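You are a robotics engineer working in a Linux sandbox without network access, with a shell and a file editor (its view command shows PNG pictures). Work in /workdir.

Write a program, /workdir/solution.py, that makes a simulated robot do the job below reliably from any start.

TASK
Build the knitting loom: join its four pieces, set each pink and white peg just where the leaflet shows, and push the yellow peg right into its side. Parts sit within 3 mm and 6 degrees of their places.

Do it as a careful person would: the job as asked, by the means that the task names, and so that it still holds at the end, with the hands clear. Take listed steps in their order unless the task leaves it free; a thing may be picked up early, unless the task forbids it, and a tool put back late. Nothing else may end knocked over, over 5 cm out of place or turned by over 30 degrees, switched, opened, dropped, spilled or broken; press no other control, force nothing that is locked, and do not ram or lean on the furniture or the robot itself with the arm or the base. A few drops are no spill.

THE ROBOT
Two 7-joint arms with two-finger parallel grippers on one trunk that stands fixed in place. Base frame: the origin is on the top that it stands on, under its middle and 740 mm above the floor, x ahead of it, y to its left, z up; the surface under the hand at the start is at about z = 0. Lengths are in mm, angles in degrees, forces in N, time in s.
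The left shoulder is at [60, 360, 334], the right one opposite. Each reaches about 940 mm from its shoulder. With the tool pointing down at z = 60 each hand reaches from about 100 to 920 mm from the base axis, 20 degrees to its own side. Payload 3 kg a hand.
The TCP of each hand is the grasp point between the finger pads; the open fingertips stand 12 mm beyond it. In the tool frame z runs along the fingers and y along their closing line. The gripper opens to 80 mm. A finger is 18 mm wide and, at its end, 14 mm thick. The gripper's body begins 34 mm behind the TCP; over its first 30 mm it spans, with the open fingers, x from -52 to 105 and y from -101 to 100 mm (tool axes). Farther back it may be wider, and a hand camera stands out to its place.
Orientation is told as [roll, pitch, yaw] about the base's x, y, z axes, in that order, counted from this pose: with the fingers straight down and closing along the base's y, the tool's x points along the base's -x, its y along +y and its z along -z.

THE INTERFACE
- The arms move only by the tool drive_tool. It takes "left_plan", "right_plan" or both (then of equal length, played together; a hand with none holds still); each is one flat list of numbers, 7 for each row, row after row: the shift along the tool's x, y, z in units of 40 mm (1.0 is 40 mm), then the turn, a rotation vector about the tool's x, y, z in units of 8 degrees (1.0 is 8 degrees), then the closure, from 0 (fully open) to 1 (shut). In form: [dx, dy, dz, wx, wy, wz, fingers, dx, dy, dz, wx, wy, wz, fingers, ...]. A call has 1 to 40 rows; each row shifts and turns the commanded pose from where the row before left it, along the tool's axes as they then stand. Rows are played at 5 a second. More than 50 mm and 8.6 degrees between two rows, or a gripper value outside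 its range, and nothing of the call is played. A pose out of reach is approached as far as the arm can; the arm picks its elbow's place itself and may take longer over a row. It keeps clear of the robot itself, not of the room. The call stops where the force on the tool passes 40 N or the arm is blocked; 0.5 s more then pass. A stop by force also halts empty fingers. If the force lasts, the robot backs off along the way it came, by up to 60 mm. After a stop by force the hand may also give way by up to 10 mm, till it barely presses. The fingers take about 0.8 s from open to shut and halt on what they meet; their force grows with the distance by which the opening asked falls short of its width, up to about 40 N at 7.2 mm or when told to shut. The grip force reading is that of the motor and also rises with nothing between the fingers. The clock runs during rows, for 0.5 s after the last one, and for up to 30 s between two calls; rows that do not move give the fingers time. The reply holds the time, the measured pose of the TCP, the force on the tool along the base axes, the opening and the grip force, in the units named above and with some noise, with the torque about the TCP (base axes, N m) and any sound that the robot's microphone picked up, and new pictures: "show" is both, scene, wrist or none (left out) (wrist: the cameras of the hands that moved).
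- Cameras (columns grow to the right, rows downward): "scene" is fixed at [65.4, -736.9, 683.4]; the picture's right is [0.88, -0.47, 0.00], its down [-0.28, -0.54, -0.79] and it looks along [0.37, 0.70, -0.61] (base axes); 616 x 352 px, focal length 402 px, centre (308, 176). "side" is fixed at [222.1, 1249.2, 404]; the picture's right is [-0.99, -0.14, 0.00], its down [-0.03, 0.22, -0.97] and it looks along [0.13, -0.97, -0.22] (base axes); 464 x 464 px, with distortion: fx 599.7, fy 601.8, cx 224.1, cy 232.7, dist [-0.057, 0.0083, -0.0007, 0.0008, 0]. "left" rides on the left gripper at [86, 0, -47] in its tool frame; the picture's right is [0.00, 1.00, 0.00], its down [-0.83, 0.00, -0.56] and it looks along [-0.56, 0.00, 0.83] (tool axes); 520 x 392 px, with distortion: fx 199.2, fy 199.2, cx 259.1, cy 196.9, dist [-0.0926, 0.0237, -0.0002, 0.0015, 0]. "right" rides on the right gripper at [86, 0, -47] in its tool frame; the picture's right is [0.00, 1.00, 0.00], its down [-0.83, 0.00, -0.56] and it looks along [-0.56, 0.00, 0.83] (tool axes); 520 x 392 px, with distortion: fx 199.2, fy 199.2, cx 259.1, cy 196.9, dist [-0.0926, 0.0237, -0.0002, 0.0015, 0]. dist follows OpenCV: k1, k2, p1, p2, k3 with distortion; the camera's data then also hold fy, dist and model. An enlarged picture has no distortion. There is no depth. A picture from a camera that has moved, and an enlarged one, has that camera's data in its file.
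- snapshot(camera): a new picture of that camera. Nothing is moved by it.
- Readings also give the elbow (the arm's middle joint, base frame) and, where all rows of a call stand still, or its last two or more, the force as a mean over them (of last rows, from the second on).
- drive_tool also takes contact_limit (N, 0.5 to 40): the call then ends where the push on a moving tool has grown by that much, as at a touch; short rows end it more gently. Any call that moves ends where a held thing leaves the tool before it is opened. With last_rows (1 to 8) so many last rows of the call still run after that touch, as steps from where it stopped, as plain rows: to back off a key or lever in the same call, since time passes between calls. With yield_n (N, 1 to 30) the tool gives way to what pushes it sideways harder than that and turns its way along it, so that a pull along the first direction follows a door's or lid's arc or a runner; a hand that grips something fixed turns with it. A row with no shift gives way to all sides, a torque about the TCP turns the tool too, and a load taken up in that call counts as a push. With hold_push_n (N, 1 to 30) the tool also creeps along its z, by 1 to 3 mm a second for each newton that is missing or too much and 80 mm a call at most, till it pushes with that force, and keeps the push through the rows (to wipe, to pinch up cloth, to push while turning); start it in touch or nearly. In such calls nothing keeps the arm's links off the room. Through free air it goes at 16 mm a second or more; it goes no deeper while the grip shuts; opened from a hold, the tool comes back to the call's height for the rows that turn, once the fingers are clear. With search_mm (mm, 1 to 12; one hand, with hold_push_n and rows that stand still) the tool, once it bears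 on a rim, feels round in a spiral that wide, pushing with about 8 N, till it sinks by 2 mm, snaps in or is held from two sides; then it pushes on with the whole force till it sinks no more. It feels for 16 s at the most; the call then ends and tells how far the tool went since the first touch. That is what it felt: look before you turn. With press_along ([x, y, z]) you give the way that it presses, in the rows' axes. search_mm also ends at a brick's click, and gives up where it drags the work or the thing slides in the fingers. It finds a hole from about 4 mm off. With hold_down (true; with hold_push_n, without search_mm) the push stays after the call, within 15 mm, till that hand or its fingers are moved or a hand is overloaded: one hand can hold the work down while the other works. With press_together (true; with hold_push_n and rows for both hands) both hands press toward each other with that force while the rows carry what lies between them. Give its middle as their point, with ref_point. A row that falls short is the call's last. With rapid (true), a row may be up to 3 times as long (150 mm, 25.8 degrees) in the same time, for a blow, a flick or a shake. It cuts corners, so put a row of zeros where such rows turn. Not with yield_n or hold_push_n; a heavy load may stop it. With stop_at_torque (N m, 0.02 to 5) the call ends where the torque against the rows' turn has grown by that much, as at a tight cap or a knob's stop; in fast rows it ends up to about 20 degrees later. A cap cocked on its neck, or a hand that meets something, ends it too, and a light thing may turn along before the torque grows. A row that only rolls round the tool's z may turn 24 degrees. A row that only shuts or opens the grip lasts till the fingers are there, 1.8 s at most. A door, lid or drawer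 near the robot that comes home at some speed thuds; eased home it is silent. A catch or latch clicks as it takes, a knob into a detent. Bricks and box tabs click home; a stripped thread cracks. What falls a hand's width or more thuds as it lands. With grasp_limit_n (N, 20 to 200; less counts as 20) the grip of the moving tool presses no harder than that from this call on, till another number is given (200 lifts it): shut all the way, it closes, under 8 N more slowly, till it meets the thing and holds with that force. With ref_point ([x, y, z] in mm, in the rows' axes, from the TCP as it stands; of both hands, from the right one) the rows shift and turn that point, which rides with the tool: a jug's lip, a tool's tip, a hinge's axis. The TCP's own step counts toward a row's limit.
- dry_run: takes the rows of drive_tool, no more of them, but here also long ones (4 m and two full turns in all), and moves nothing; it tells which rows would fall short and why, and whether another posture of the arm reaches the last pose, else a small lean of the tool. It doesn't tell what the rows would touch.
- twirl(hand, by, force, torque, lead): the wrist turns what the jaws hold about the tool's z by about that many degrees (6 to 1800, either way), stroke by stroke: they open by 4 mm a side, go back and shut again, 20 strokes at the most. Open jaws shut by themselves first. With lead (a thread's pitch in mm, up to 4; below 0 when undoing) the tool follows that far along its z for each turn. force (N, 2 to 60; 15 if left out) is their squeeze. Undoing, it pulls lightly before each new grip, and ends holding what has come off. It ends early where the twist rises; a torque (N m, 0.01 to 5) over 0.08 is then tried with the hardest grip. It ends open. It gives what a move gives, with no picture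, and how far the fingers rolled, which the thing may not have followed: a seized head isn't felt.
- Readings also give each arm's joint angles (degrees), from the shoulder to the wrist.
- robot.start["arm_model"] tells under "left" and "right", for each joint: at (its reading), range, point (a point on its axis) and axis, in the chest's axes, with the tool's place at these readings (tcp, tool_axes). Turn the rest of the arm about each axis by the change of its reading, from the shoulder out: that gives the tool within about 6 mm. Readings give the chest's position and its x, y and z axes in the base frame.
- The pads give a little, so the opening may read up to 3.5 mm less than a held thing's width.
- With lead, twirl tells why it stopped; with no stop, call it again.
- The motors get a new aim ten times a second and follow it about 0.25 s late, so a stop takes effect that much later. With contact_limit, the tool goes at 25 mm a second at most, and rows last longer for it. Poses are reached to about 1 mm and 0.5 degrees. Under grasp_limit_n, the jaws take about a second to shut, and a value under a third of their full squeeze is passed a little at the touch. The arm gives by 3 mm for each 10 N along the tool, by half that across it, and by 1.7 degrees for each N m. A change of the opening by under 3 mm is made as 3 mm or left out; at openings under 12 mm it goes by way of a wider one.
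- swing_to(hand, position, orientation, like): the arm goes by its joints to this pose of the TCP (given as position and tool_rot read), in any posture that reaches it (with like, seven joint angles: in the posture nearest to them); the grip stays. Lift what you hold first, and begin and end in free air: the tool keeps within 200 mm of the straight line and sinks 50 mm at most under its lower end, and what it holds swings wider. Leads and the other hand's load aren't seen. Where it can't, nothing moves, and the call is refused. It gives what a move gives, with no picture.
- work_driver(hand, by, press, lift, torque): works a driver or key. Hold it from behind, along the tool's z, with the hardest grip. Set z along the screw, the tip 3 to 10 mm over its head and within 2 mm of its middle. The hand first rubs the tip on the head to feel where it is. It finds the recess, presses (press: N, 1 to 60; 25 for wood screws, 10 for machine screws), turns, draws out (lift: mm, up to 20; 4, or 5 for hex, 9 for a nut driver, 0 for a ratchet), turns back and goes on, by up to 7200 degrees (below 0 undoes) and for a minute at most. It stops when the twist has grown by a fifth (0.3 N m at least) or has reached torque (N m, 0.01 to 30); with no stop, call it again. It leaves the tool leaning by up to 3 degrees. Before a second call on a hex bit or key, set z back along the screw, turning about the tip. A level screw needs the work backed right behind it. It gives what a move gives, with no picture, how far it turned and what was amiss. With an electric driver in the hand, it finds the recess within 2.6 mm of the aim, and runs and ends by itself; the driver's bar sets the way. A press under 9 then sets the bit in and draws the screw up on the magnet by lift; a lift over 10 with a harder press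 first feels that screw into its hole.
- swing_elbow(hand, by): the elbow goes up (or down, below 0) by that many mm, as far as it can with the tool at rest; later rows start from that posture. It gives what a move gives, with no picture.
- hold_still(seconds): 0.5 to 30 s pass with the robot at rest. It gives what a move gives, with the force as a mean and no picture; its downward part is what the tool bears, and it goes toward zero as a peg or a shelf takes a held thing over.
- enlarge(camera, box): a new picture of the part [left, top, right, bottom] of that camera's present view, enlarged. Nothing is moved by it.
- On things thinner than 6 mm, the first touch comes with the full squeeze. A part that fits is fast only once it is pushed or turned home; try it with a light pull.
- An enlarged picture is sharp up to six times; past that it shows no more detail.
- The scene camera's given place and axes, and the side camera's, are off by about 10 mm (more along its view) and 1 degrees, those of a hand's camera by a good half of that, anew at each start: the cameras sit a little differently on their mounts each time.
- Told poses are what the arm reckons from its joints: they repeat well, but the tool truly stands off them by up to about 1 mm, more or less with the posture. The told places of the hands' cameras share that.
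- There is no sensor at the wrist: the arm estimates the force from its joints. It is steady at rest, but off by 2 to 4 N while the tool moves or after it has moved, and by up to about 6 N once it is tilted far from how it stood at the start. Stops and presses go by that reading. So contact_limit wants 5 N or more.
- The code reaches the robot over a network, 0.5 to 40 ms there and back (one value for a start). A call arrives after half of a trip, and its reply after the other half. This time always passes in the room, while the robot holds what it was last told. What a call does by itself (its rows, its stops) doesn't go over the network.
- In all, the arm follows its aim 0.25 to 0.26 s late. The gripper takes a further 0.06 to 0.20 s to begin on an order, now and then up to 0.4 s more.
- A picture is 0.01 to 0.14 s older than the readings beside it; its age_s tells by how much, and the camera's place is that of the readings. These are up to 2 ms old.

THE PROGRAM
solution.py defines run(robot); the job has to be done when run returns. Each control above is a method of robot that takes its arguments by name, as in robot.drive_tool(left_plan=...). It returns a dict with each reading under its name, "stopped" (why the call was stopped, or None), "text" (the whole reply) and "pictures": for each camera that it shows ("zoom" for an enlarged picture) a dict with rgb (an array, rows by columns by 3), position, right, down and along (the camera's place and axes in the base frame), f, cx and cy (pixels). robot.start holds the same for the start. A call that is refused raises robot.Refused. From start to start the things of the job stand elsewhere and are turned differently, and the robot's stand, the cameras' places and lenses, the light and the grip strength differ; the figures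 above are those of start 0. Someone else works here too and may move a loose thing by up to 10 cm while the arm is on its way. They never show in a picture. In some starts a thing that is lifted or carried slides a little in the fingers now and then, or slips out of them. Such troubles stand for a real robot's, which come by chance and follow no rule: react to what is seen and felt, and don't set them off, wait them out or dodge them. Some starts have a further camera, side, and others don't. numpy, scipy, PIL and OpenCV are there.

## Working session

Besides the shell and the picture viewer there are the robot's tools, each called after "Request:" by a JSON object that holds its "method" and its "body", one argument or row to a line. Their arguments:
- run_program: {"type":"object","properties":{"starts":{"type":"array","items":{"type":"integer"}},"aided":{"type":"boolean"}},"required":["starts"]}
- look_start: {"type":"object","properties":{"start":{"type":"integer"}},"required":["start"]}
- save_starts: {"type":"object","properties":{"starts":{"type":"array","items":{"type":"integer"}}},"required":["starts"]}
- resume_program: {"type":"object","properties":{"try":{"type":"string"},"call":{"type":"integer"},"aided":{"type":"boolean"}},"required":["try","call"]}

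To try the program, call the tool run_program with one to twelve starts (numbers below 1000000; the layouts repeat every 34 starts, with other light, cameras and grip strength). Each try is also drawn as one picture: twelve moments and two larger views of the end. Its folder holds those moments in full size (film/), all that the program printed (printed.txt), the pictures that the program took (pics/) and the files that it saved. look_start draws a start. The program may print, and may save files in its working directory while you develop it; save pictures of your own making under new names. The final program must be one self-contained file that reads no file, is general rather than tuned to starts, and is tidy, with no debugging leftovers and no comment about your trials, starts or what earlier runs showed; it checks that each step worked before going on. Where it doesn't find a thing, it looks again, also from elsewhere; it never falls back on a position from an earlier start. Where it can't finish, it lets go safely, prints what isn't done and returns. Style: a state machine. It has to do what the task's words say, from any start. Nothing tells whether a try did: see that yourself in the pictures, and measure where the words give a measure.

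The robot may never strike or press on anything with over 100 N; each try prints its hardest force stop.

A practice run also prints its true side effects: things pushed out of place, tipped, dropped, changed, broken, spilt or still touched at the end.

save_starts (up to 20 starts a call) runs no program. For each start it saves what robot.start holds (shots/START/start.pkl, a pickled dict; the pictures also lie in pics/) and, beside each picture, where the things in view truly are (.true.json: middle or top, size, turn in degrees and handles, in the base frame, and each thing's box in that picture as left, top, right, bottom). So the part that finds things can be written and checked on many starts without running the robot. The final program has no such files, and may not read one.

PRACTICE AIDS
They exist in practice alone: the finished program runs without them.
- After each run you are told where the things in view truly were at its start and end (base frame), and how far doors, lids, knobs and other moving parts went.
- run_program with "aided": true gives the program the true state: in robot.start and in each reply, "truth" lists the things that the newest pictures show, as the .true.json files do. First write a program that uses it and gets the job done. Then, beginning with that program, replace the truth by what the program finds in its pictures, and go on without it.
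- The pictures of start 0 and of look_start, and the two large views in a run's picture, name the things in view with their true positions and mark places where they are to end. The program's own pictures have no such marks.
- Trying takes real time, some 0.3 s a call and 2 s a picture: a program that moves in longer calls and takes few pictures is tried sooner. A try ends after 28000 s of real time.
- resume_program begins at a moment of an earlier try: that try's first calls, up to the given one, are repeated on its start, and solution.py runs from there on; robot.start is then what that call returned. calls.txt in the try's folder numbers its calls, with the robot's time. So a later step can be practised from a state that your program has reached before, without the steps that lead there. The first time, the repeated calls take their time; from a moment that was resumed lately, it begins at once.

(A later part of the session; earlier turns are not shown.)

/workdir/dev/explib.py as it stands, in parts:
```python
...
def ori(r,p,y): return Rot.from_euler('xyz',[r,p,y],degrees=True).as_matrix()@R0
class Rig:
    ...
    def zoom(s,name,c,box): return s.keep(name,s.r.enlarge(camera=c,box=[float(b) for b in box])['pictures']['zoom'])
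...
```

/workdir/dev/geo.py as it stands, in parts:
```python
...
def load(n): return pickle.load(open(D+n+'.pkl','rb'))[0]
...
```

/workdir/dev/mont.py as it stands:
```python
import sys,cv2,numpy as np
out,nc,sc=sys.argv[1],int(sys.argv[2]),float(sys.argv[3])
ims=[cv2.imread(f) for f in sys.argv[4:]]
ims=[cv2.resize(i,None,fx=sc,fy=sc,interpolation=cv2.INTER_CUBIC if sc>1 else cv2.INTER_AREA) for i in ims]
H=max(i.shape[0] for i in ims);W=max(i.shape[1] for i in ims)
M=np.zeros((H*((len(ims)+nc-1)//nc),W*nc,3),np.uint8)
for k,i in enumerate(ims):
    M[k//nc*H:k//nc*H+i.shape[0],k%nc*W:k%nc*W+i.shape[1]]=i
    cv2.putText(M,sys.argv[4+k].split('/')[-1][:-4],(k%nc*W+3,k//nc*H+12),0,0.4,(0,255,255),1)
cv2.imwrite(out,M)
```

Request:
{"method": "run_program", "body": {
  "starts": [0,1,2,4,8,10,12,14,17,22,23,25]
}}

```text
start 0: the program ran to its end; ended at 28 s after 58 calls; force stops 0; side effects: none; picture: runs/010_start0/film.png
truly, at the start (base frame, mm): knitting loom bar middle [207.0, -142.0, 11.0], turned -75.0 degrees; knitting loom bar middle [363.0, 153.0, 11.0], turned -160.0 degrees; knitting loom bend middle [272.0, -12.0, 11.0], turned -94.0 degrees; knitting loom bend middle [427.0, -106.0, 11.0], turned -80.0 degrees; loom peg middle [308.0, 336.0, 26.0], turned -92.0 degrees; loom peg middle [364.0, 316.0, 36.0], turned -118.0 degrees; loom peg middle [439.0, 380.0, 6.0], turned 162.0 degrees; loom peg middle [402.0, 296.0, 36.0], turned -118.0 degrees; loom peg middle [462.0, 314.0, 36.0], turned -118.0 degrees; loom peg middle [410.0, 235.0, 6.0], turned 152.0 degrees; loom peg middle [530.0, 295.0, 26.0], turned 170.0 degrees; loom peg middle [228.0, -239.0, 26.0], turned 178.0 degrees; loom peg middle [250.0, -349.0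, 26.0], turned 96.0 degrees; loom peg middle [432.0, -291.0, 26.0], turned 61.0 degrees; loom peg middle [408.0, -355.0, 36.0], turned -111.0 degrees; loom peg middle [465.0, -330.0, 36.0], turned -111.0 degrees
truly, at the end (base frame, mm): knitting loom bar middle [207.0, -142.0, 11.0], turned -75.0 degrees; knitting loom bar middle [363.0, 153.0, 11.0], turned -160.0 degrees; knitting loom bend middle [272.0, -12.0, 11.0], turned -94.0 degrees; knitting loom bend middle [427.0, -106.0, 11.0], turned -80.0 degrees; loom peg middle [308.0, 336.0, 26.0], turned -92.0 degrees; loom peg middle [364.0, 316.0, 36.0], turned -118.0 degrees; loom peg middle [439.0, 380.0, 6.0], turned 162.0 degrees; loom peg middle [402.0, 296.0, 36.0], turned -118.0 degrees; loom peg middle [462.0, 314.0, 36.0], turned -118.0 degrees; loom peg middle [410.0, 235.0, 6.0], turned 152.0 degrees; loom peg middle [530.0, 295.0, 26.0], turned 170.0 degrees; loom peg middle [228.0, -239.0, 26.0], turned 178.0 degrees; loom peg middle [250.0, -349.0, 26.0], turned 96.0 degrees; loom peg middle [432.0, -291.0, 26.0], turned 61.0 degrees; loom peg middle [408.0, -355.0, 36.0], turned -111.0 degrees; loom peg middle [465.0, -330.0, 36.0], turned -111.0 degrees

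start 1: the program ran to its end; ended at 27 s after 58 calls; force stops 0; side effects: none; picture: runs/010_start1/film.png
truly, at the start (base frame, mm): knitting loom bar middle [140.0, 122.0, 11.0], turned -95.0 degrees; knitting loom bar middle [453.0, 148.0, 11.0], turned -108.0 degrees; knitting loom bend middle [324.0, 80.0, 11.0], turned -64.0 degrees; knitting loom bend middle [353.0, -67.0, 11.0], turned -131.0 degrees; loom peg middle [340.0, 401.0, 26.0], turned 57.0 degrees; loom peg middle [202.0, 296.0, 36.0], turned -86.0 degrees; loom peg middle [243.0, 343.0, 36.0], turned -86.0 degrees; loom peg middle [246.0, 299.0, 36.0], turned -86.0 degrees; loom peg middle [287.0, 346.0, 36.0], turned -86.0 degrees; loom peg middle [290.0, 302.0, 36.0], turned -86.0 degrees; loom peg middle [470.0, 286.0, 26.0], turned 53.0 degrees; loom peg middle [258.0, -253.0, 36.0], turned -88.0 degrees; loom peg middle [166.0, -240.0, 26.0], turned 91.0 degrees; loom peg middle [302.0, -251.0, 36.0], turned -88.0 degrees; loom peg middle [303.0, -295.0, 36.0], turned -88.0 degrees; loom peg middle [334.0, -204.0, 6.0], turned -180.0 degrees
truly, at the end (base frame, mm): knitting loom bar middle [140.0, 122.0, 11.0], turned -95.0 degrees; knitting loom bar middle [453.0, 148.0, 11.0], turned -108.0 degrees; knitting loom bend middle [324.0, 80.0, 11.0], turned -64.0 degrees; knitting loom bend middle [353.0, -67.0, 11.0], turned -131.0 degrees; loom peg middle [340.0, 401.0, 26.0], turned 57.0 degrees; loom peg middle [202.0, 296.0, 36.0], turned -86.0 degrees; loom peg middle [243.0, 343.0, 36.0], turned -86.0 degrees; loom peg middle [246.0, 299.0, 36.0], turned -86.0 degrees; loom peg middle [287.0, 346.0, 36.0], turned -86.0 degrees; loom peg middle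 [290.0, 302.0, 36.0], turned -86.0 degrees; loom peg middle [470.0, 286.0, 26.0], turned 53.0 degrees; loom peg middle [258.0, -253.0, 36.0], turned -88.0 degrees; loom peg middle [166.0, -240.0, 26.0], turned 91.0 degrees; loom peg middle [302.0, -251.0, 36.0], turned -88.0 degrees; loom peg middle [303.0, -295.0, 36.0], turned -88.0 degrees; loom peg middle [334.0, -204.0, 6.0], turned -180.0 degrees

start 2: the program ran to its end; ended at 27 s after 58 calls; force stops 0; side effects: none; picture: runs/010_start2/film.png
truly, at the start (base frame, mm): knitting loom bar middle [307.0, -190.0, 11.0], turned -15.0 degrees; knitting loom bar middle [334.0, -62.0, 11.0], turned 67.0 degrees; knitting loom bend middle [141.0, -31.0, 11.0], turned -78.0 degrees; knitting loom bend middle [102.0, -533.0, 11.0], turned -1.0 degrees; loom peg middle [185.0, 168.0, 26.0], turned 170.0 degrees; loom peg middle [269.0, 68.0, 36.0], turned -90.0 degrees; loom peg middle [313.0, 112.0, 36.0], turned -90.0 degrees; loom peg middle [313.0, 68.0, 36.0], turned -90.0 degrees; loom peg middle [357.0, 112.0, 36.0], turned -90.0 degrees; loom peg middle [357.0, 68.0, 36.0], turned -90.0 degrees; loom peg middle [401.0, 112.0, 36.0], turned -90.0 degrees; loom peg middle [274.0, -557.0, 36.0], turned -90.0 degrees; loom peg middle [274.0, -601.0, 36.0], turned -90.0 degrees; loom peg middle [318.0, -557.0, 36.0], turned -90.0 degrees; loom peg middle [318.0, -601.0, 36.0], turned -90.0 degrees; loom peg middle [362.0, -557.0, 36.0], turned -90.0 degrees
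truly, at the end (base frame, mm): knitting loom bar middle [307.0, -190.0, 11.0], turned -15.0 degrees; knitting loom bar middle [334.0, -62.0, 11.0], turned 67.0 degrees; knitting loom bend middle [141.0, -31.0, 11.0], turned -78.0 degrees; knitting loom bend middle [102.0, -533.0, 11.0], turned -1.0 degrees; loom peg middle [185.0, 168.0, 26.0], turned 170.0 degrees; loom peg middle [269.0, 68.0, 36.0], turned -90.0 degrees; loom peg middle [313.0, 112.0, 36.0], turned -90.0 degrees; loom peg middle [313.0, 68.0, 36.0], turned -90.0 degrees; loom peg middle [357.0, 112.0, 36.0], turned -90.0 degrees; loom peg middle [357.0, 68.0, 36.0], turned -90.0 degrees; loom peg middle [401.0, 112.0, 36.0], turned -90.0 degrees; loom peg middle [274.0, -557.0, 36.0], turned -90.0 degrees; loom peg middle [274.0, -601.0, 36.0], turned -90.0 degrees; loom peg middle [318.0, -557.0, 36.0], turned -90.0 degrees; loom peg middle [318.0, -601.0, 36.0], turned -90.0 degrees; loom peg middle [362.0, -557.0, 36.0], turned -90.0 degrees

start 4: the program ran to its end; ended at 28 s after 58 calls; force stops 0; side effects: none; picture: runs/010_start4/film.png
truly, at the start (base frame, mm): knitting loom bar middle [187.0, -614.0, 11.0], turned 130.0 degrees; knitting loom bar middle [365.0, -541.0, 11.0], turned -15.0 degrees; knitting loom bend middle [345.0, -335.0, 11.0], turned -142.0 degrees; knitting loom bend middle [354.0, -676.0, 11.0], turned 7.0 degrees; loom peg middle [114.0, -220.0, 26.0], turned 128.0 degrees; loom peg middle [288.0, -180.0, 36.0], turned -103.0 degrees; loom peg middle [341.0, -147.0, 36.0], turned -103.0 degrees; loom peg middle [330.0, -190.0, 36.0], turned -103.0 degrees; loom peg middle [383.0, -157.0, 36.0], turned -103.0 degrees; loom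 peg middle [373.0, -200.0, 36.0], turned -103.0 degrees; loom peg middle [426.0, -168.0, 36.0], turned -103.0 degrees; loom peg middle [283.0, -843.0, 36.0], turned -78.0 degrees; loom peg middle [159.0, -793.0, 26.0], turned -92.0 degrees; loom peg middle [326.0, -834.0, 36.0], turned -78.0 degrees; loom peg middle [336.0, -877.0, 36.0], turned -78.0 degrees; loom peg middle [369.0, -825.0, 36.0], turned -78.0 degrees
truly, at the end (base frame, mm): knitting loom bar middle [187.0, -614.0, 11.0], turned 130.0 degrees; knitting loom bar middle [365.0, -541.0, 11.0], turned -15.0 degrees; knitting loom bend middle [345.0, -335.0, 11.0], turned -142.0 degrees; knitting loom bend middle [354.0, -676.0, 11.0], turned 7.0 degrees; loom peg middle [114.0, -220.0, 26.0], turned 128.0 degrees; loom peg middle [288.0, -180.0, 36.0], turned -103.0 degrees; loom peg middle [341.0, -147.0, 36.0], turned -103.0 degrees; loom peg middle [330.0, -190.0, 36.0], turned -103.0 degrees; loom peg middle [383.0, -157.0, 36.0], turned -103.0 degrees; loom peg middle [373.0, -200.0, 36.0], turned -103.0 degrees; loom peg middle [426.0, -168.0, 36.0], turned -103.0 degrees; loom peg middle [283.0, -843.0, 36.0], turned -78.0 degrees; loom peg middle [159.0, -793.0, 26.0], turned -92.0 degrees; loom peg middle [326.0, -834.0, 36.0], turned -78.0 degrees; loom peg middle [336.0, -877.0, 36.0], turned -78.0 degrees; loom peg middle [369.0, -825.0, 36.0], turned -78.0 degrees

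start 8: the program ran to its end; ended at 29 s after 58 calls; force stops 0; side effects: none; picture: runs/010_start8/film.png
truly, at the start (base frame, mm): knitting loom bar middle [203.0, -288.0, 11.0], turned 81.0 degrees; knitting loom bar middle [360.0, -407.0, 11.0], turned -121.0 degrees; knitting loom bend middle [499.0, -89.0, 11.0], turned -28.0 degrees; knitting loom bend middle [123.0, -582.0, 11.0], turned 162.0 degrees; loom peg middle [172.0, -22.0, 26.0], turned 85.0 degrees; loom peg middle [159.0, -91.0, 36.0], turned -112.0 degrees; loom peg middle [217.0, -66.0, 36.0], turned -112.0 degrees; loom peg middle [200.0, -107.0, 36.0], turned -112.0 degrees; loom peg middle [257.0, -82.0, 36.0], turned -112.0 degrees; loom peg middle [330.0, -231.0, 26.0], turned 174.0 degrees; loom peg middle [298.0, -99.0, 36.0], turned -112.0 degrees; loom peg middle [258.0, -729.0, 36.0], turned -95.0 degrees; loom peg middle [161.0, -686.0, 26.0], turned 131.0 degrees; loom peg middle [342.0, -635.0, 26.0], turned -119.0 degrees; loom peg middle [298.0, -777.0, 36.0], turned -95.0 degrees; loom peg middle [346.0, -737.0, 36.0], turned -95.0 degrees
truly, at the end (base frame, mm): knitting loom bar middle [203.0, -288.0, 11.0], turned 81.0 degrees; knitting loom bar middle [360.0, -407.0, 11.0], turned -121.0 degrees; knitting loom bend middle [499.0, -89.0, 11.0], turned -28.0 degrees; knitting loom bend middle [123.0, -582.0, 11.0], turned 162.0 degrees; loom peg middle [172.0, -22.0, 26.0], turned 85.0 degrees; loom peg middle [159.0, -91.0, 36.0], turned -112.0 degrees; loom peg middle [217.0, -66.0, 36.0], turned -112.0 degrees; loom peg middle [200.0, -107.0, 36.0], turned -112.0 degrees; loom peg middle [257.0, -82.0, 36.0], turned -112.0 degrees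; loom peg middle [330.0, -231.0, 26.0], turned 174.0 degrees; loom peg middle [298.0, -99.0, 36.0], turned -112.0 degrees; loom peg middle [258.0, -729.0, 36.0], turned -95.0 degrees; loom peg middle [161.0, -686.0, 26.0], turned 131.0 degrees; loom peg middle [342.0, -635.0, 26.0], turned -119.0 degrees; loom peg middle [298.0, -777.0, 36.0], turned -95.0 degrees; loom peg middle [346.0, -737.0, 36.0], turned -95.0 degrees

start 10: the program ran to its end; ended at 28 s after 58 calls; force stops 0; side effects: none; picture: runs/010_start10/film.png
truly, at the start (base frame, mm): knitting loom bar middle [215.0, -573.0, 11.0], turned 92.0 degrees; knitting loom bar middle [244.0, -369.0, 11.0], turned -102.0 degrees; knitting loom bend middle [378.0, -583.0, 11.0], turned -50.0 degrees; knitting loom bend middle [101.0, -570.0, 11.0], turned 109.0 degrees; loom peg middle [150.0, -200.0, 26.0], turned 159.0 degrees; loom peg middle [243.0, -216.0, 36.0], turned -90.0 degrees; loom peg middle [288.0, -172.0, 36.0], turned -90.0 degrees; loom peg middle [287.0, -216.0, 36.0], turned -90.0 degrees; loom peg middle [332.0, -173.0, 36.0], turned -90.0 degrees; loom peg middle [420.0, -253.0, 26.0], turned -86.0 degrees; loom peg middle [438.0, -160.0, 26.0], turned -13.0 degrees; loom peg middle [180.0, -690.0, 26.0], turned 166.0 degrees; loom peg middle [120.0, -871.0, 26.0], turned 172.0 degrees; loom peg middle [313.0, -808.0, 36.0], turned -90.0 degrees; loom peg middle [254.0, -744.0, 26.0], turned 11.0 degrees; loom peg middle [492.0, -651.0, 26.0], turned 0.0 degrees
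truly, at the end (base frame, mm): knitting loom bar middle [215.0, -573.0, 11.0], turned 92.0 degrees; knitting loom bar middle [244.0, -369.0, 11.0], turned -102.0 degrees; knitting loom bend middle [378.0, -583.0, 11.0], turned -50.0 degrees; knitting loom bend middle [101.0, -570.0, 11.0], turned 109.0 degrees; loom peg middle [150.0, -200.0, 26.0], turned 159.0 degrees; loom peg middle [243.0, -216.0, 36.0], turned -90.0 degrees; loom peg middle [288.0, -172.0, 36.0], turned -90.0 degrees; loom peg middle [287.0, -216.0, 36.0], turned -90.0 degrees; loom peg middle [332.0, -173.0, 36.0], turned -90.0 degrees; loom peg middle [420.0, -253.0, 26.0], turned -86.0 degrees; loom peg middle [438.0, -160.0, 26.0], turned -13.0 degrees; loom peg middle [180.0, -690.0, 26.0], turned 166.0 degrees; loom peg middle [120.0, -871.0, 26.0], turned 172.0 degrees; loom peg middle [313.0, -808.0, 36.0], turned -90.0 degrees; loom peg middle [254.0, -744.0, 26.0], turned 11.0 degrees; loom peg middle [492.0, -651.0, 26.0], turned 0.0 degrees

start 12: the program ran to its end; ended at 26 s after 58 calls; force stops 0; side effects: none; picture: runs/010_start12/film.png
truly, at the start (base frame, mm): knitting loom bar middle [305.0, -325.0, 11.0], turned 8.0 degrees; knitting loom bar middle [287.0, -504.0, 11.0], turned 53.0 degrees; knitting loom bend middle [363.0, -241.0, 11.0], turned -97.0 degrees; knitting loom bend middle [111.0, -560.0, 11.0], turned 138.0 degrees; loom peg middle [221.0, -28.0, 26.0], turned -27.0 degrees; loom peg middle [156.0, -220.0, 26.0], turned 90.0 degrees; loom peg middle [243.0, 9.0, 26.0], turned -133.0 degrees; loom peg middle [313.0, -132.0, 36.0], turned -90.0 degrees; loom peg middle [316.0, -18.0, 26.0], turned -10.0 degrees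; loom peg middle [369.0, -173.0, 26.0], turned 163.0 degrees; loom peg middle [401.0, -88.0, 36.0], turned -90.0 degrees; loom peg middle [280.0, -614.0, 26.0], turned 91.0 degrees; loom peg middle [149.0, -699.0, 26.0], turned -131.0 degrees; loom peg middle [313.0, -708.0, 36.0], turned -90.0 degrees; loom peg middle [271.0, -837.0, 26.0], turned 103.0 degrees; loom peg middle [357.0, -708.0, 36.0], turned -90.0 degrees
truly, at the end (base frame, mm): knitting loom bar middle [305.0, -325.0, 11.0], turned 8.0 degrees; knitting loom bar middle [287.0, -504.0, 11.0], turned 53.0 degrees; knitting loom bend middle [363.0, -241.0, 11.0], turned -97.0 degrees; knitting loom bend middle [111.0, -560.0, 11.0], turned 138.0 degrees; loom peg middle [221.0, -28.0, 26.0], turned -27.0 degrees; loom peg middle [156.0, -220.0, 26.0], turned 90.0 degrees; loom peg middle [243.0, 9.0, 26.0], turned -133.0 degrees; loom peg middle [313.0, -132.0, 36.0], turned -90.0 degrees; loom peg middle [316.0, -18.0, 26.0], turned -10.0 degrees; loom peg middle [369.0, -173.0, 26.0], turned 163.0 degrees; loom peg middle [401.0, -88.0, 36.0], turned -90.0 degrees; loom peg middle [280.0, -614.0, 26.0], turned 91.0 degrees; loom peg middle [149.0, -699.0, 26.0], turned -131.0 degrees; loom peg middle [313.0, -708.0, 36.0], turned -90.0 degrees; loom peg middle [271.0, -837.0, 26.0], turned 103.0 degrees; loom peg middle [357.0, -708.0, 36.0], turned -90.0 degrees

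start 14: the program ran to its end; ended at 27 s after 58 calls; force stops 0; side effects: none; picture: runs/010_start14/film.png
truly, at the start (base frame, mm): knitting loom bar middle [117.0, -179.0, 11.0], turned 71.0 degrees; knitting loom bar middle [239.0, -461.0, 11.0], turned -114.0 degrees; knitting loom bend middle [330.0, -187.0, 11.0], turned -98.0 degrees; knitting loom bend middle [437.0, -360.0, 11.0], turned -43.0 degrees; loom peg middle [182.0, -6.0, 26.0], turned 63.0 degrees; loom peg middle [308.0, -12.0, 36.0], turned -80.0 degrees; loom peg middle [343.0, 38.0, 36.0], turned -80.0 degrees; loom peg middle [351.0, -5.0, 36.0], turned -80.0 degrees; loom peg middle [387.0, 46.0, 36.0], turned -80.0 degrees; loom peg middle [453.0, -112.0, 26.0], turned 44.0 degrees; loom peg middle [430.0, 54.0, 36.0], turned -80.0 degrees; loom peg middle [186.0, -608.0, 6.0], turned 86.0 degrees; loom peg middle [107.0, -677.0, 26.0], turned 150.0 degrees; loom peg middle [283.0, -546.0, 6.0], turned 175.0 degrees; loom peg middle [278.0, -634.0, 36.0], turned -91.0 degrees; loom peg middle [338.0, -451.0, 26.0], turned -77.0 degrees
truly, at the end (base frame, mm): knitting loom bar middle [117.0, -179.0, 11.0], turned 71.0 degrees; knitting loom bar middle [239.0, -461.0, 11.0], turned -114.0 degrees; knitting loom bend middle [330.0, -187.0, 11.0], turned -98.0 degrees; knitting loom bend middle [437.0, -360.0, 11.0], turned -43.0 degrees; loom peg middle [182.0, -6.0, 26.0], turned 63.0 degrees; loom peg middle [308.0, -12.0, 36.0], turned -80.0 degrees; loom peg middle [343.0, 38.0, 36.0], turned -80.0 degrees; loom peg middle [351.0, -5.0, 36.0], turned -80.0 degrees; loom peg middle [387.0, 46.0, 36.0], turned -80.0 degrees; loom peg middle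 [453.0, -112.0, 26.0], turned 44.0 degrees; loom peg middle [430.0, 54.0, 36.0], turned -80.0 degrees; loom peg middle [186.0, -608.0, 6.0], turned 86.0 degrees; loom peg middle [107.0, -677.0, 26.0], turned 150.0 degrees; loom peg middle [283.0, -546.0, 6.0], turned 175.0 degrees; loom peg middle [278.0, -634.0, 36.0], turned -91.0 degrees; loom peg middle [338.0, -451.0, 26.0], turned -77.0 degrees

start 17: the program ran to its end; ended at 26 s after 58 calls; force stops 0; side effects: none; picture: runs/010_start17/film.png
truly, at the start (base frame, mm): knitting loom bar middle [149.0, 201.0, 11.0], turned 82.0 degrees; knitting loom bar middle [506.0, 309.0, 11.0], turned 151.0 degrees; knitting loom bend middle [158.0, -6.0, 11.0], turned -113.0 degrees; knitting loom bend middle [282.0, -145.0, 11.0], turned 108.0 degrees; loom peg middle [371.0, 403.0, 26.0], turned -178.0 degrees; loom peg middle [269.0, 268.0, 36.0], turned -90.0 degrees; loom peg middle [313.0, 312.0, 36.0], turned -90.0 degrees; loom peg middle [313.0, 268.0, 36.0], turned -90.0 degrees; loom peg middle [357.0, 312.0, 36.0], turned -90.0 degrees; loom peg middle [424.0, 167.0, 26.0], turned -24.0 degrees; loom peg middle [401.0, 312.0, 36.0], turned -90.0 degrees; loom peg middle [191.0, -233.0, 26.0], turned -117.0 degrees; loom peg middle [276.0, -235.0, 26.0], turned -62.0 degrees; loom peg middle [416.0, -222.0, 26.0], turned 160.0 degrees; loom peg middle [308.0, -391.0, 26.0], turned -90.0 degrees; loom peg middle [482.0, -183.0, 26.0], turned -122.0 degrees
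truly, at the end (base frame, mm): knitting loom bar middle [149.0, 201.0, 11.0], turned 82.0 degrees; knitting loom bar middle [506.0, 309.0, 11.0], turned 151.0 degrees; knitting loom bend middle [158.0, -6.0, 11.0], turned -113.0 degrees; knitting loom bend middle [282.0, -145.0, 11.0], turned 108.0 degrees; loom peg middle [371.0, 403.0, 26.0], turned -178.0 degrees; loom peg middle [269.0, 268.0, 36.0], turned -90.0 degrees; loom peg middle [313.0, 312.0, 36.0], turned -90.0 degrees; loom peg middle [313.0, 268.0, 36.0], turned -90.0 degrees; loom peg middle [357.0, 312.0, 36.0], turned -90.0 degrees; loom peg middle [424.0, 167.0, 26.0], turned -24.0 degrees; loom peg middle [401.0, 312.0, 36.0], turned -90.0 degrees; loom peg middle [191.0, -233.0, 26.0], turned -117.0 degrees; loom peg middle [276.0, -235.0, 26.0], turned -62.0 degrees; loom peg middle [416.0, -222.0, 26.0], turned 160.0 degrees; loom peg middle [308.0, -391.0, 26.0], turned -90.0 degrees; loom peg middle [482.0, -183.0, 26.0], turned -122.0 degrees

start 22: the program ran to its end; ended at 28 s after 58 calls; force stops 0; side effects: none; picture: runs/010_start22/film.png
truly, at the start (base frame, mm): knitting loom bar middle [278.0, -88.0, 11.0], turned -147.0 degrees; knitting loom bar middle [125.0, -3.0, 11.0], turned 105.0 degrees; knitting loom bend middle [75.0, 182.0, 11.0], turned -122.0 degrees; knitting loom bend middle [367.0, 83.0, 11.0], turned 68.0 degrees; loom peg middle [227.0, 292.0, 26.0], turned -132.0 degrees; loom peg middle [303.0, 238.0, 36.0], turned -66.0 degrees; loom peg middle [326.0, 296.0, 36.0], turned -66.0 degrees; loom peg middle [343.0, 255.0, 36.0], turned -66.0 degrees; loom peg middle [366.0, 313.0, 36.0], turned -66.0 degrees; loom peg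 middle [384.0, 273.0, 36.0], turned -66.0 degrees; loom peg middle [407.0, 331.0, 36.0], turned -66.0 degrees; loom peg middle [173.0, -243.0, 6.0], turned 86.0 degrees; loom peg middle [101.0, -213.0, 26.0], turned 139.0 degrees; loom peg middle [263.0, -258.0, 36.0], turned -90.0 degrees; loom peg middle [161.0, -232.0, 26.0], turned 8.0 degrees; loom peg middle [179.0, -142.0, 26.0], turned 106.0 degrees
truly, at the end (base frame, mm): knitting loom bar middle [278.0, -88.0, 11.0], turned -147.0 degrees; knitting loom bar middle [125.0, -3.0, 11.0], turned 105.0 degrees; knitting loom bend middle [75.0, 182.0, 11.0], turned -122.0 degrees; knitting loom bend middle [367.0, 83.0, 11.0], turned 68.0 degrees; loom peg middle [227.0, 292.0, 26.0], turned -132.0 degrees; loom peg middle [303.0, 238.0, 36.0], turned -66.0 degrees; loom peg middle [326.0, 296.0, 36.0], turned -66.0 degrees; loom peg middle [343.0, 255.0, 36.0], turned -66.0 degrees; loom peg middle [366.0, 313.0, 36.0], turned -66.0 degrees; loom peg middle [384.0, 273.0, 36.0], turned -66.0 degrees; loom peg middle [407.0, 331.0, 36.0], turned -66.0 degrees; loom peg middle [173.0, -243.0, 6.0], turned 86.0 degrees; loom peg middle [101.0, -213.0, 26.0], turned 139.0 degrees; loom peg middle [263.0, -258.0, 36.0], turned -90.0 degrees; loom peg middle [161.0, -232.0, 26.0], turned 8.0 degrees; loom peg middle [179.0, -142.0, 26.0], turned 106.0 degrees

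start 23: the program ran to its end; ended at 27 s after 58 calls; force stops 0; side effects: none; picture: runs/010_start23/film.png
truly, at the start (base frame, mm): knitting loom bar middle [75.0, -697.0, 11.0], turned -103.0 degrees; knitting loom bar middle [336.0, -477.0, 11.0], turned -68.0 degrees; knitting loom bend middle [87.0, -513.0, 11.0], turned 51.0 degrees; knitting loom bend middle [317.0, -348.0, 11.0], turned 90.0 degrees; loom peg middle [181.0, -130.0, 26.0], turned 112.0 degrees; loom peg middle [121.0, -224.0, 36.0], turned -102.0 degrees; loom peg middle [173.0, -190.0, 36.0], turned -102.0 degrees; loom peg middle [164.0, -233.0, 36.0], turned -102.0 degrees; loom peg middle [216.0, -199.0, 36.0], turned -102.0 degrees; loom peg middle [316.0, -178.0, 26.0], turned -154.0 degrees; loom peg middle [259.0, -208.0, 36.0], turned -102.0 degrees; loom peg middle [191.0, -556.0, 26.0], turned -137.0 degrees; loom peg middle [147.0, -753.0, 26.0], turned -85.0 degrees; loom peg middle [274.0, -690.0, 26.0], turned 12.0 degrees; loom peg middle [287.0, -828.0, 36.0], turned -104.0 degrees; loom peg middle [340.0, -796.0, 36.0], turned -104.0 degrees
truly, at the end (base frame, mm): knitting loom bar middle [75.0, -697.0, 11.0], turned -103.0 degrees; knitting loom bar middle [336.0, -477.0, 11.0], turned -68.0 degrees; knitting loom bend middle [87.0, -513.0, 11.0], turned 51.0 degrees; knitting loom bend middle [317.0, -348.0, 11.0], turned 90.0 degrees; loom peg middle [181.0, -130.0, 26.0], turned 112.0 degrees; loom peg middle [121.0, -224.0, 36.0], turned -102.0 degrees; loom peg middle [173.0, -190.0, 36.0], turned -102.0 degrees; loom peg middle [164.0, -233.0, 36.0], turned -102.0 degrees; loom peg middle [216.0, -199.0, 36.0], turned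 -102.0 degrees; loom peg middle [316.0, -178.0, 26.0], turned -154.0 degrees; loom peg middle [259.0, -208.0, 36.0], turned -102.0 degrees; loom peg middle [191.0, -556.0, 26.0], turned -137.0 degrees; loom peg middle [147.0, -753.0, 26.0], turned -85.0 degrees; loom peg middle [274.0, -690.0, 26.0], turned 12.0 degrees; loom peg middle [287.0, -828.0, 36.0], turned -104.0 degrees; loom peg middle [340.0, -796.0, 36.0], turned -104.0 degrees

start 25: the program ran to its end; ended at 26 s after 58 calls; force stops 0; side effects: none; picture: runs/010_start25/film.png
truly, at the start (base frame, mm): knitting loom bar middle [304.0, -353.0, 11.0], turned -127.0 degrees; knitting loom bar middle [415.0, -310.0, 11.0], turned -65.0 degrees; knitting loom bend middle [334.0, -120.0, 11.0], turned -106.0 degrees; knitting loom bend middle [426.0, -745.0, 11.0], turned -72.0 degrees; loom peg middle [241.0, 89.0, 26.0], turned 153.0 degrees; loom peg middle [313.0, 12.0, 36.0], turned -90.0 degrees; loom peg middle [313.0, -32.0, 36.0], turned -90.0 degrees; loom peg middle [357.0, 12.0, 36.0], turned -90.0 degrees; loom peg middle [357.0, -32.0, 36.0], turned -90.0 degrees; loom peg middle [401.0, 12.0, 36.0], turned -90.0 degrees; loom peg middle [152.0, -593.0, 6.0], turned -76.0 degrees; loom peg middle [152.0, -719.0, 26.0], turned -125.0 degrees; loom peg middle [246.0, -586.0, 36.0], turned -79.0 degrees; loom peg middle [243.0, -682.0, 6.0], turned 5.0 degrees; loom peg middle [289.0, -578.0, 36.0], turned -79.0 degrees; loom peg middle [297.0, -621.0, 36.0], turned -79.0 degrees
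truly, at the end (base frame, mm): knitting loom bar middle [304.0, -353.0, 11.0], turned -127.0 degrees; knitting loom bar middle [415.0, -310.0, 11.0], turned -65.0 degrees; knitting loom bend middle [334.0, -120.0, 11.0], turned -106.0 degrees; knitting loom bend middle [426.0, -745.0, 11.0], turned -72.0 degrees; loom peg middle [241.0, 89.0, 26.0], turned 153.0 degrees; loom peg middle [114.0, -82.0, 26.0], turned -151.0 degrees; loom peg middle [313.0, 12.0, 36.0], turned -90.0 degrees; loom peg middle [313.0, -32.0, 36.0], turned -90.0 degrees; loom peg middle [357.0, 12.0, 36.0], turned -90.0 degrees; loom peg middle [357.0, -32.0, 36.0], turned -90.0 degrees; loom peg middle [401.0, 12.0, 36.0], turned -90.0 degrees; loom peg middle [152.0, -593.0, 6.0], turned -76.0 degrees; loom peg middle [152.0, -719.0, 26.0], turned -125.0 degrees; loom peg middle [246.0, -586.0, 36.0], turned -79.0 degrees; loom peg middle [243.0, -682.0, 6.0], turned 5.0 degrees; loom peg middle [289.0, -578.0, 36.0], turned -79.0 degrees
```

```bash
cd /workdir
cat > /tmp/a.py <<'E'
import pickle,glob,cv2,numpy as np,sys,json
out=[]
for d in sorted(glob.glob('runs/010_*')):
    best=None
    for f in glob.glob(d+'/pics/*zoom.png'):
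        im=cv2.imread(f); j=json.load(open(f[:-3]+'json'))
        hsv=cv2.cvtColor(im,cv2.COLOR_BGR2HSV)
        m=((abs(hsv[...,0].astype(int)-87)<9)&(hsv[...,1]>90)).astype(np.uint8)
        m|=((abs(hsv[...,0].astype(int)-140)<12)&(hsv[...,1]>90)).astype(np.uint8)
        m=cv2.morphologyEx(m,cv2.MORPH_CLOSE,np.ones((3,3)))
        cs,h=cv2.findContours(m,cv2.RETR_CCOMP,cv2.CHAIN_APPROX_NONE)
        for c,hh in zip(cs,h[0] if h is not None else []):
            a=cv2.contourArea(c)
            if hh[3]>=0 and a>300:
                x,y,w,hgt=cv2.boundingRect(c); mm=np.zeros(m.shape,np.uint8); cv2.drawContours(mm,[c],0,1,-1)
                s=a*(a/cv2.contourArea(cv2.convexHull(c)))**12*(hsv[...,1][mm>0].mean()<50)
                if best is None or s>best[0]: best=(s,cv2.getRectSubPix(im,(110,90),(x+w/2,y+hgt/2)))
    out.append(cv2.resize(best[1][::-1,::-1],None,fx=3,fy=3,interpolation=cv2.INTER_CUBIC) if best else np.zeros((270,330,3),np.uint8))
top=np.vstack([np.hstack(out[:6]),np.hstack(out[6:])])
cv2.imwrite('pics/m.png',top)
E
python3 /tmp/a.py; python3 dev/mont.py pics/m2.png 2 1.7 runs/008_start11/fing80.png runs/008_start11/fing0.png
```

```text
(no output)
```

View /workdir/pics/m.png

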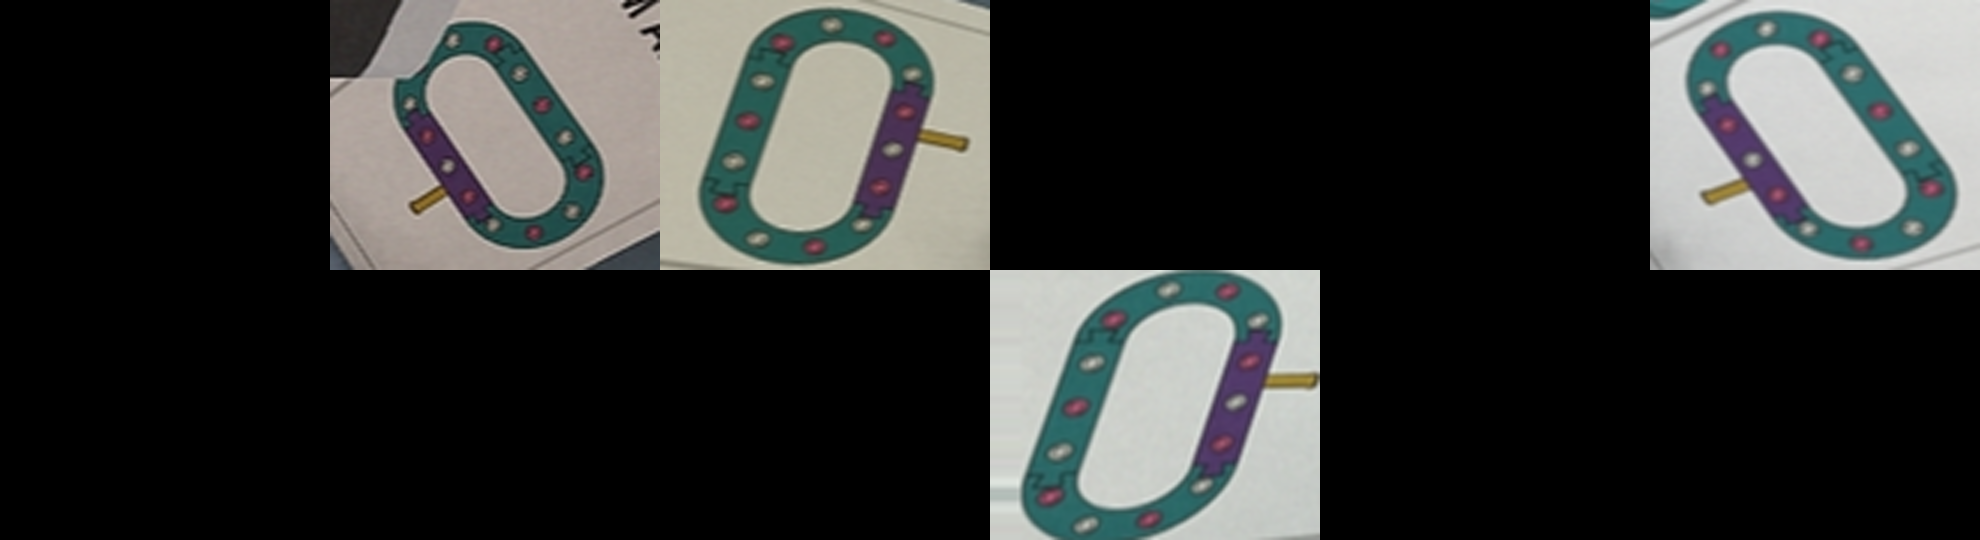

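View /workdir/pics/m2.png

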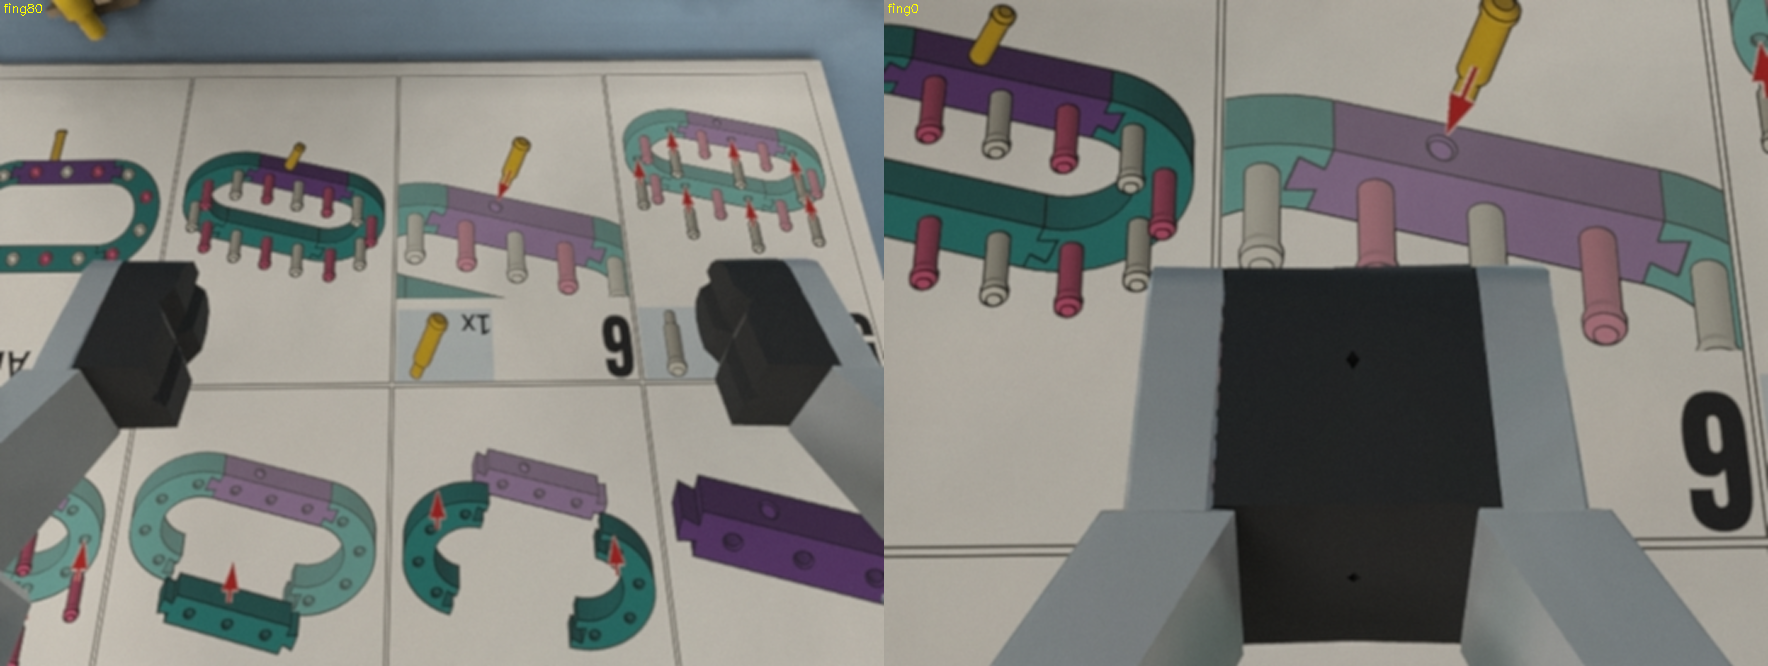

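```bash
cd /workdir; cat > dev/data.py <<'E'
import pickle,glob,cv2,numpy as np,json,os
ST=[('right',a) for a in(-80,-45,-10,25,60)]+[('left',a) for a in(-45,-10,25,60)]
def pic(f):
    j=json.load(open(f[:-3]+'json')); j={k:(np.array(v) if isinstance(v,list) else v) for k,v in j.items()}
    j['rgb']=cv2.imread(f)[...,::-1].copy(); return j
def survey(s):
    d=f'/workdir/runs/010_start{s}'; fs=sorted(f for f in glob.glob(d+'/pics/*.png') if not os.path.basename(f).startswith('000'))
    return [(h,[pic(f) for f in fs[5*k:5*k+5]],pickle.load(open(f'{d}/sv_{h}{a}.pkl','rb'))[1]) for k,(h,a) in enumerate(ST)]
STARTS=[0,1,2,4,8,10,12,14,17,22,23,25]
E
cat > /tmp/a.py <<'E'
import sys; sys.path.insert(0,'dev')
from data import *; from explib import *
np.set_printoptions(precision=4,suppress=True,linewidth=200)
M=[];H=[]
for s in STARTS:
    S=survey(s); tb=[]; hist=0
    for h,ps,r in S:
        R=ori(*r[h+'_tool_rot']);p=ps[0];M.append(np.r_[R.T@(p['position']-r[h+'_position']),R.T@p['along'],R.T@p['right']])
        im=np.concatenate([cv2.blur(q['rgb'],(3,3)).reshape(-1,3) for q in ps[1:]]).astype(float)+4
        a=np.log(im[:,0]/im[:,1]);b=np.log(im[:,2]/im[:,1]);m=(b-a>.2)&(b-a<.7)&(b>0)&(a<0)
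        a0,b0,g=np.median(a[m]),np.median(b[m]),np.median(im[m,1]);tb.append((a0,b0,g))
        hist=hist+np.histogram2d(b-b0,a-a0,bins=300,range=[[-2,1],[-1.5,1.5]])[0]
    tb=np.array(tb);print(s,tb[:5].mean(0).round(2),tb[:5].std(0).round(2),tb[5:].mean(0).round(2),tb[5:].std(0).round(2))
    im=cv2.applyColorMap(np.uint8(np.clip(np.log1p(hist)*30,0,255)),cv2.COLORMAP_TURBO)
    for k in range(0,300,50): im[k,::3]=255;im[::3,k]=255
    H.append(im)
print(np.mean(M,0),np.std(M,0))
cv2.imwrite('pics/m.png',np.vstack([np.hstack(H[:6]),np.hstack(H[6:])]))
E
python3 /tmp/a.py
```

```text
0 [ -0.13   0.09 160.4 ] [0.   0.   5.75] [ -0.12   0.09 154.5 ] [0.   0.   3.64]
1 [ -0.1    0.11 113.8 ] [0.   0.   4.71] [ -0.13   0.11 133.75] [0.   0.   6.14]
2 [ -0.18   0.19 134.8 ] [0.   0.   3.37] [ -0.17   0.16 136.25] [0.   0.   2.68]
4 [ -0.15   0.06 140.4 ] [0.   0.   4.84] [-0.16  0.07 94.5 ] [ 0.03  0.04 35.42]
8 [ -0.13   0.12 133.  ] [0.  0.  5.9] [ -0.11   0.1  127.  ] [0.   0.   3.94]
10 [ -0.16   0.06 132.4 ] [0.   0.   2.58] [ -0.15   0.06 128.75] [ 0.    0.   13.79]
12 [ -0.13   0.1  163.4 ] [0.   0.   3.01] [ -0.15   0.08 104.5 ] [ 0.01  0.01 19.36]
14 [ -0.14   0.08 156.2 ] [0.   0.   5.46] [ -0.14   0.07 131.75] [ 0.    0.   10.13]
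17 [ -0.16   0.13 150.2 ] [0.01 0.   5.81] [ -0.12   0.1  153.25] [0.   0.   6.87]
22 [-0.19  0.09 78.2 ] [ 0.1   0.04 12.94] [ -0.12   0.09 135.25] [0.   0.   8.55]
23 [ -0.12   0.1  117.  ] [0.   0.   3.03] [ -0.13   0.1  132.  ] [0.   0.   2.74]
25 [ -0.18   0.11 151.2 ] [0.   0.   3.31] [ -0.17   0.11 142.25] [0.   0.   3.83]
[ 85.7445  -0.0165 -47.0512  -0.5626   0.0001   0.8268   0.0001   1.      -0.0001] [0.769  0.3504 0.5717 0.0007 0.0008 0.0005 0.001  0.     0.001 ]
```

View /workdir/pics/m.png

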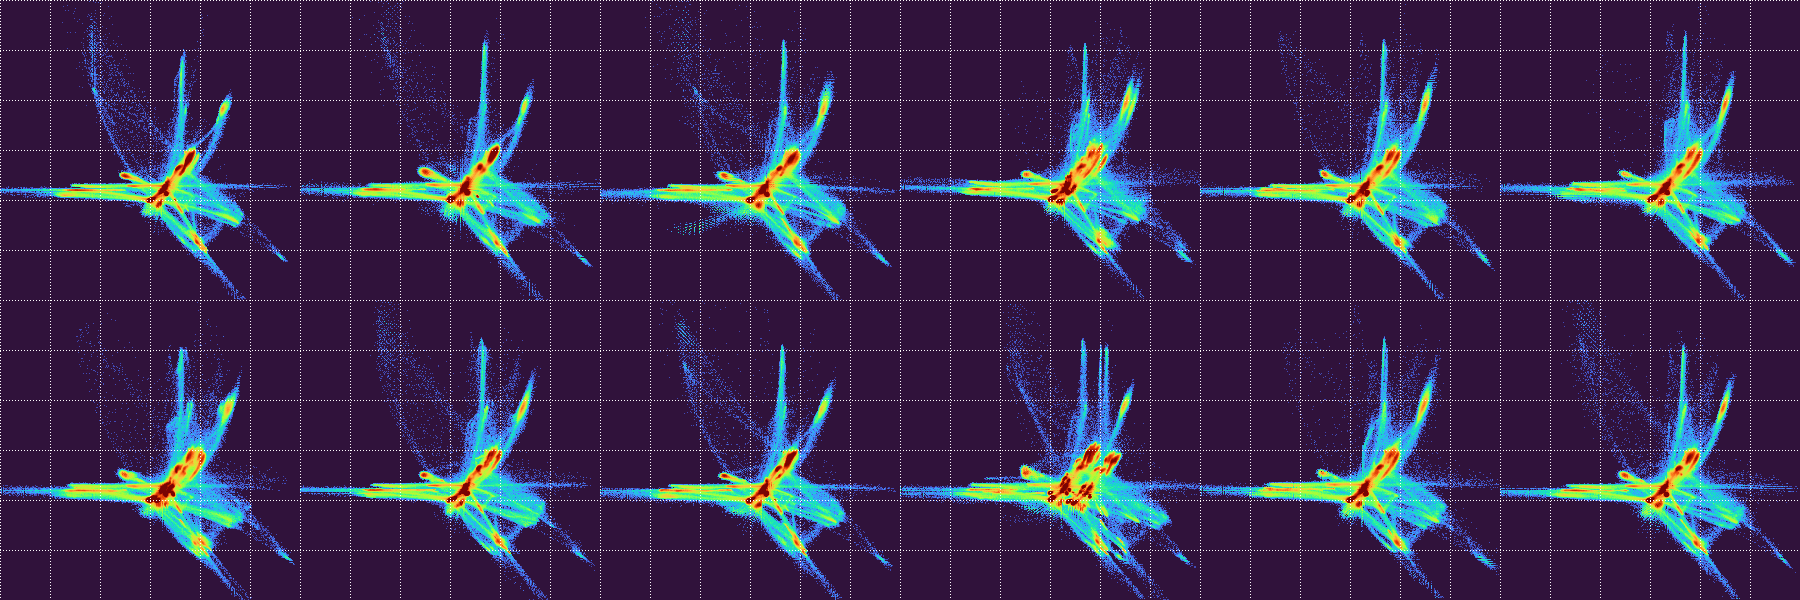

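```bash
cd /workdir; cat > /tmp/a.py <<'E'
import sys; sys.path.insert(0,'dev')
from data import *; from explib import *
np.set_printoptions(precision=2,suppress=True,linewidth=200)
for s in (0,1):
    for h,ps,r in survey(s)[::2]:
        R=ori(*r[h+'_tool_rot']);print(s,h,[(R.T@(p['position']-r[h+'_position'])).round(1).tolist() for p in ps[::2]],[p['age_s'] for p in ps], ps[1]['f'],ps[1]['cx'],ps[1]['cy'])
for f in sorted(glob.glob('runs/008*/*.pkl'))[::3]:
    p,r=pickle.load(open(f,'rb'));h='right';R=ori(*r[h+'_tool_rot']);print(f[-10:],R.T@(p['position']-r[h+'_position']),end=' ')
E
python3 /tmp/a.py
```

```text
0 right [[86.3, -0.2, -46.6], [86.3, -0.1, -46.6], [86.3, -0.1, -46.6]] [0.019, 0.039, 0.036, 0.033, 0.03] 390.3 497.1 422.6
0 right [[85.8, 0.6, -46.9], [85.8, 0.6, -46.9], [85.8, 0.8, -47.0]] [0.036, 0.033, 0.03, 0.027, 0.037] 390.3 497.1 422.6
0 right [[84.9, 0.3, -47.0], [84.9, 0.3, -47.0], [85.0, 0.3, -47.0]] [0.02, 0.017, 0.027, 0.024, 0.021] 390.3 497.1 422.6
0 left [[86.1, -0.2, -47.1], [86.1, -0.2, -47.1], [86.2, -0.3, -47.1]] [0.037, 0.034, 0.031, 0.028, 0.048] 390.3 497.1 422.6
0 left [[86.1, -0.4, -47.2], [86.3, -0.5, -47.1], [86.3, -0.5, -47.1]] [0.042, 0.039, 0.036, 0.033, 0.019] 390.3 497.1 422.6
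1 right [[85.9, 0.2, -47.1], [85.8, 0.3, -47.1], [85.8, 0.3, -47.1]] [0.037, 0.034, 0.044, 0.031, 0.027] 390.3 497.1 422.6
1 right [[85.2, 0.1, -47.3], [85.2, 0.0, -47.3], [85.3, 0.0, -47.3]] [0.014, 0.024, 0.02, 0.04, 0.027] 390.3 497.1 422.6
1 right [[85.3, -0.2, -47.1], [85.4, -0.4, -47.0], [85.4, -0.4, -47.0]] [0.036, 0.023, 0.043, 0.02, 0.016] 390.3 497.1 422.6
1 left [[85.6, 0.4, -47.6], [85.7, 0.5, -47.5], [85.7, 0.6, -47.5]] [0.032, 0.029, 0.039, 0.025, 0.022] 390.3 497.1 422.6
1 left [[86.1, 0.3, -47.7], [86.0, 0.3, -47.6], [86.0, 0.3, -47.6]] [0.035, 0.045, 0.042, 0.028, 0.015] 390.3 497.1 422.6
/bend0.pkl [ 85.33   0.6  -47.05] /bend3.pkl [ 85.5   -0.38 -46.98] fing20.pkl [ 85.46   0.35 -47.05] 1/peg0.pkl [ 86.14   0.2  -46.78] urple0.pkl [ 85.31   0.46 -47.06] urple3.pkl [ 86.12   0.14 -47.29] /teal0.pkl [ 85.4    0.39 -46.91] /teal3.pkl [ 85.98  -0.18 -47.19] 1/yel2.pkl [ 86.03   0.29 -46.8 ] 
```

```bash
cd /workdir; cat > /tmp/a.py <<'E'
import sys; sys.path.insert(0,'dev')
from data import *; from explib import *
np.set_printoptions(precision=2,suppress=True,linewidth=200)
he,X,S,dv=pickle.load(open('dev/geo.pkl','rb'))
names=[f'{o}{k}' for o,n in (('purple',6),('bend',5),('teal',4)) for k in range(n)]
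D=[]
for n,d in zip(names,dv):
    p,r=pickle.load(open(f'runs/008_start11/{n}.pkl','rb'));R=ori(*r['right_tool_rot'])
    e=r['right_position']+R@[85.7,0,-47.1]-p['position']; D.append(e); print(n,e,d)
print(np.corrcoef(np.ravel(D),dv.ravel())[0,1])
E
python3 /tmp/a.py
```

```text
purple0 [-0.34 -0.47  0.2 ] [0.53 0.01 0.12]
purple1 [-0.2  -0.18  0.21] [0.66 0.08 0.11]
purple2 [-0.31 -0.28  0.31] [-0.13 -0.02  0.11]
purple3 [-0.22 -0.42 -0.11] [-0.13 -0.67 -0.25]
purple4 [-0.45 -0.37  0.25] [-0.07  0.19 -0.01]
purple5 [-0.09 -0.3   0.05] [ 0.2  -0.14 -0.32]
bend0 [-0.31 -0.6   0.21] [-0.15  0.15  0.25]
bend1 [-0.23 -0.73  0.21] [0.53 0.03 0.06]
bend2 [-0.25 -0.49  0.21] [ 0.05 -0.19 -0.06]
bend3 [-0.23 -0.33  0.2 ] [ 0.03 -0.08 -0.06]
bend4 [-0.38 -0.22  0.09] [-0.06  0.05 -0.15]
teal0 [-0.19 -0.39  0.31] [-0.73 -0.22 -0.92]
teal1 [-0.28 -0.53  0.01] [-0.74  0.   -0.94]
teal2 [ 0.27 -0.22 -0.2 ] [0.09 0.07 0.24]
teal3 [ 0.17 -0.22 -0.2 ] [0.05 0.05 0.23]
-0.057723705091045206
```

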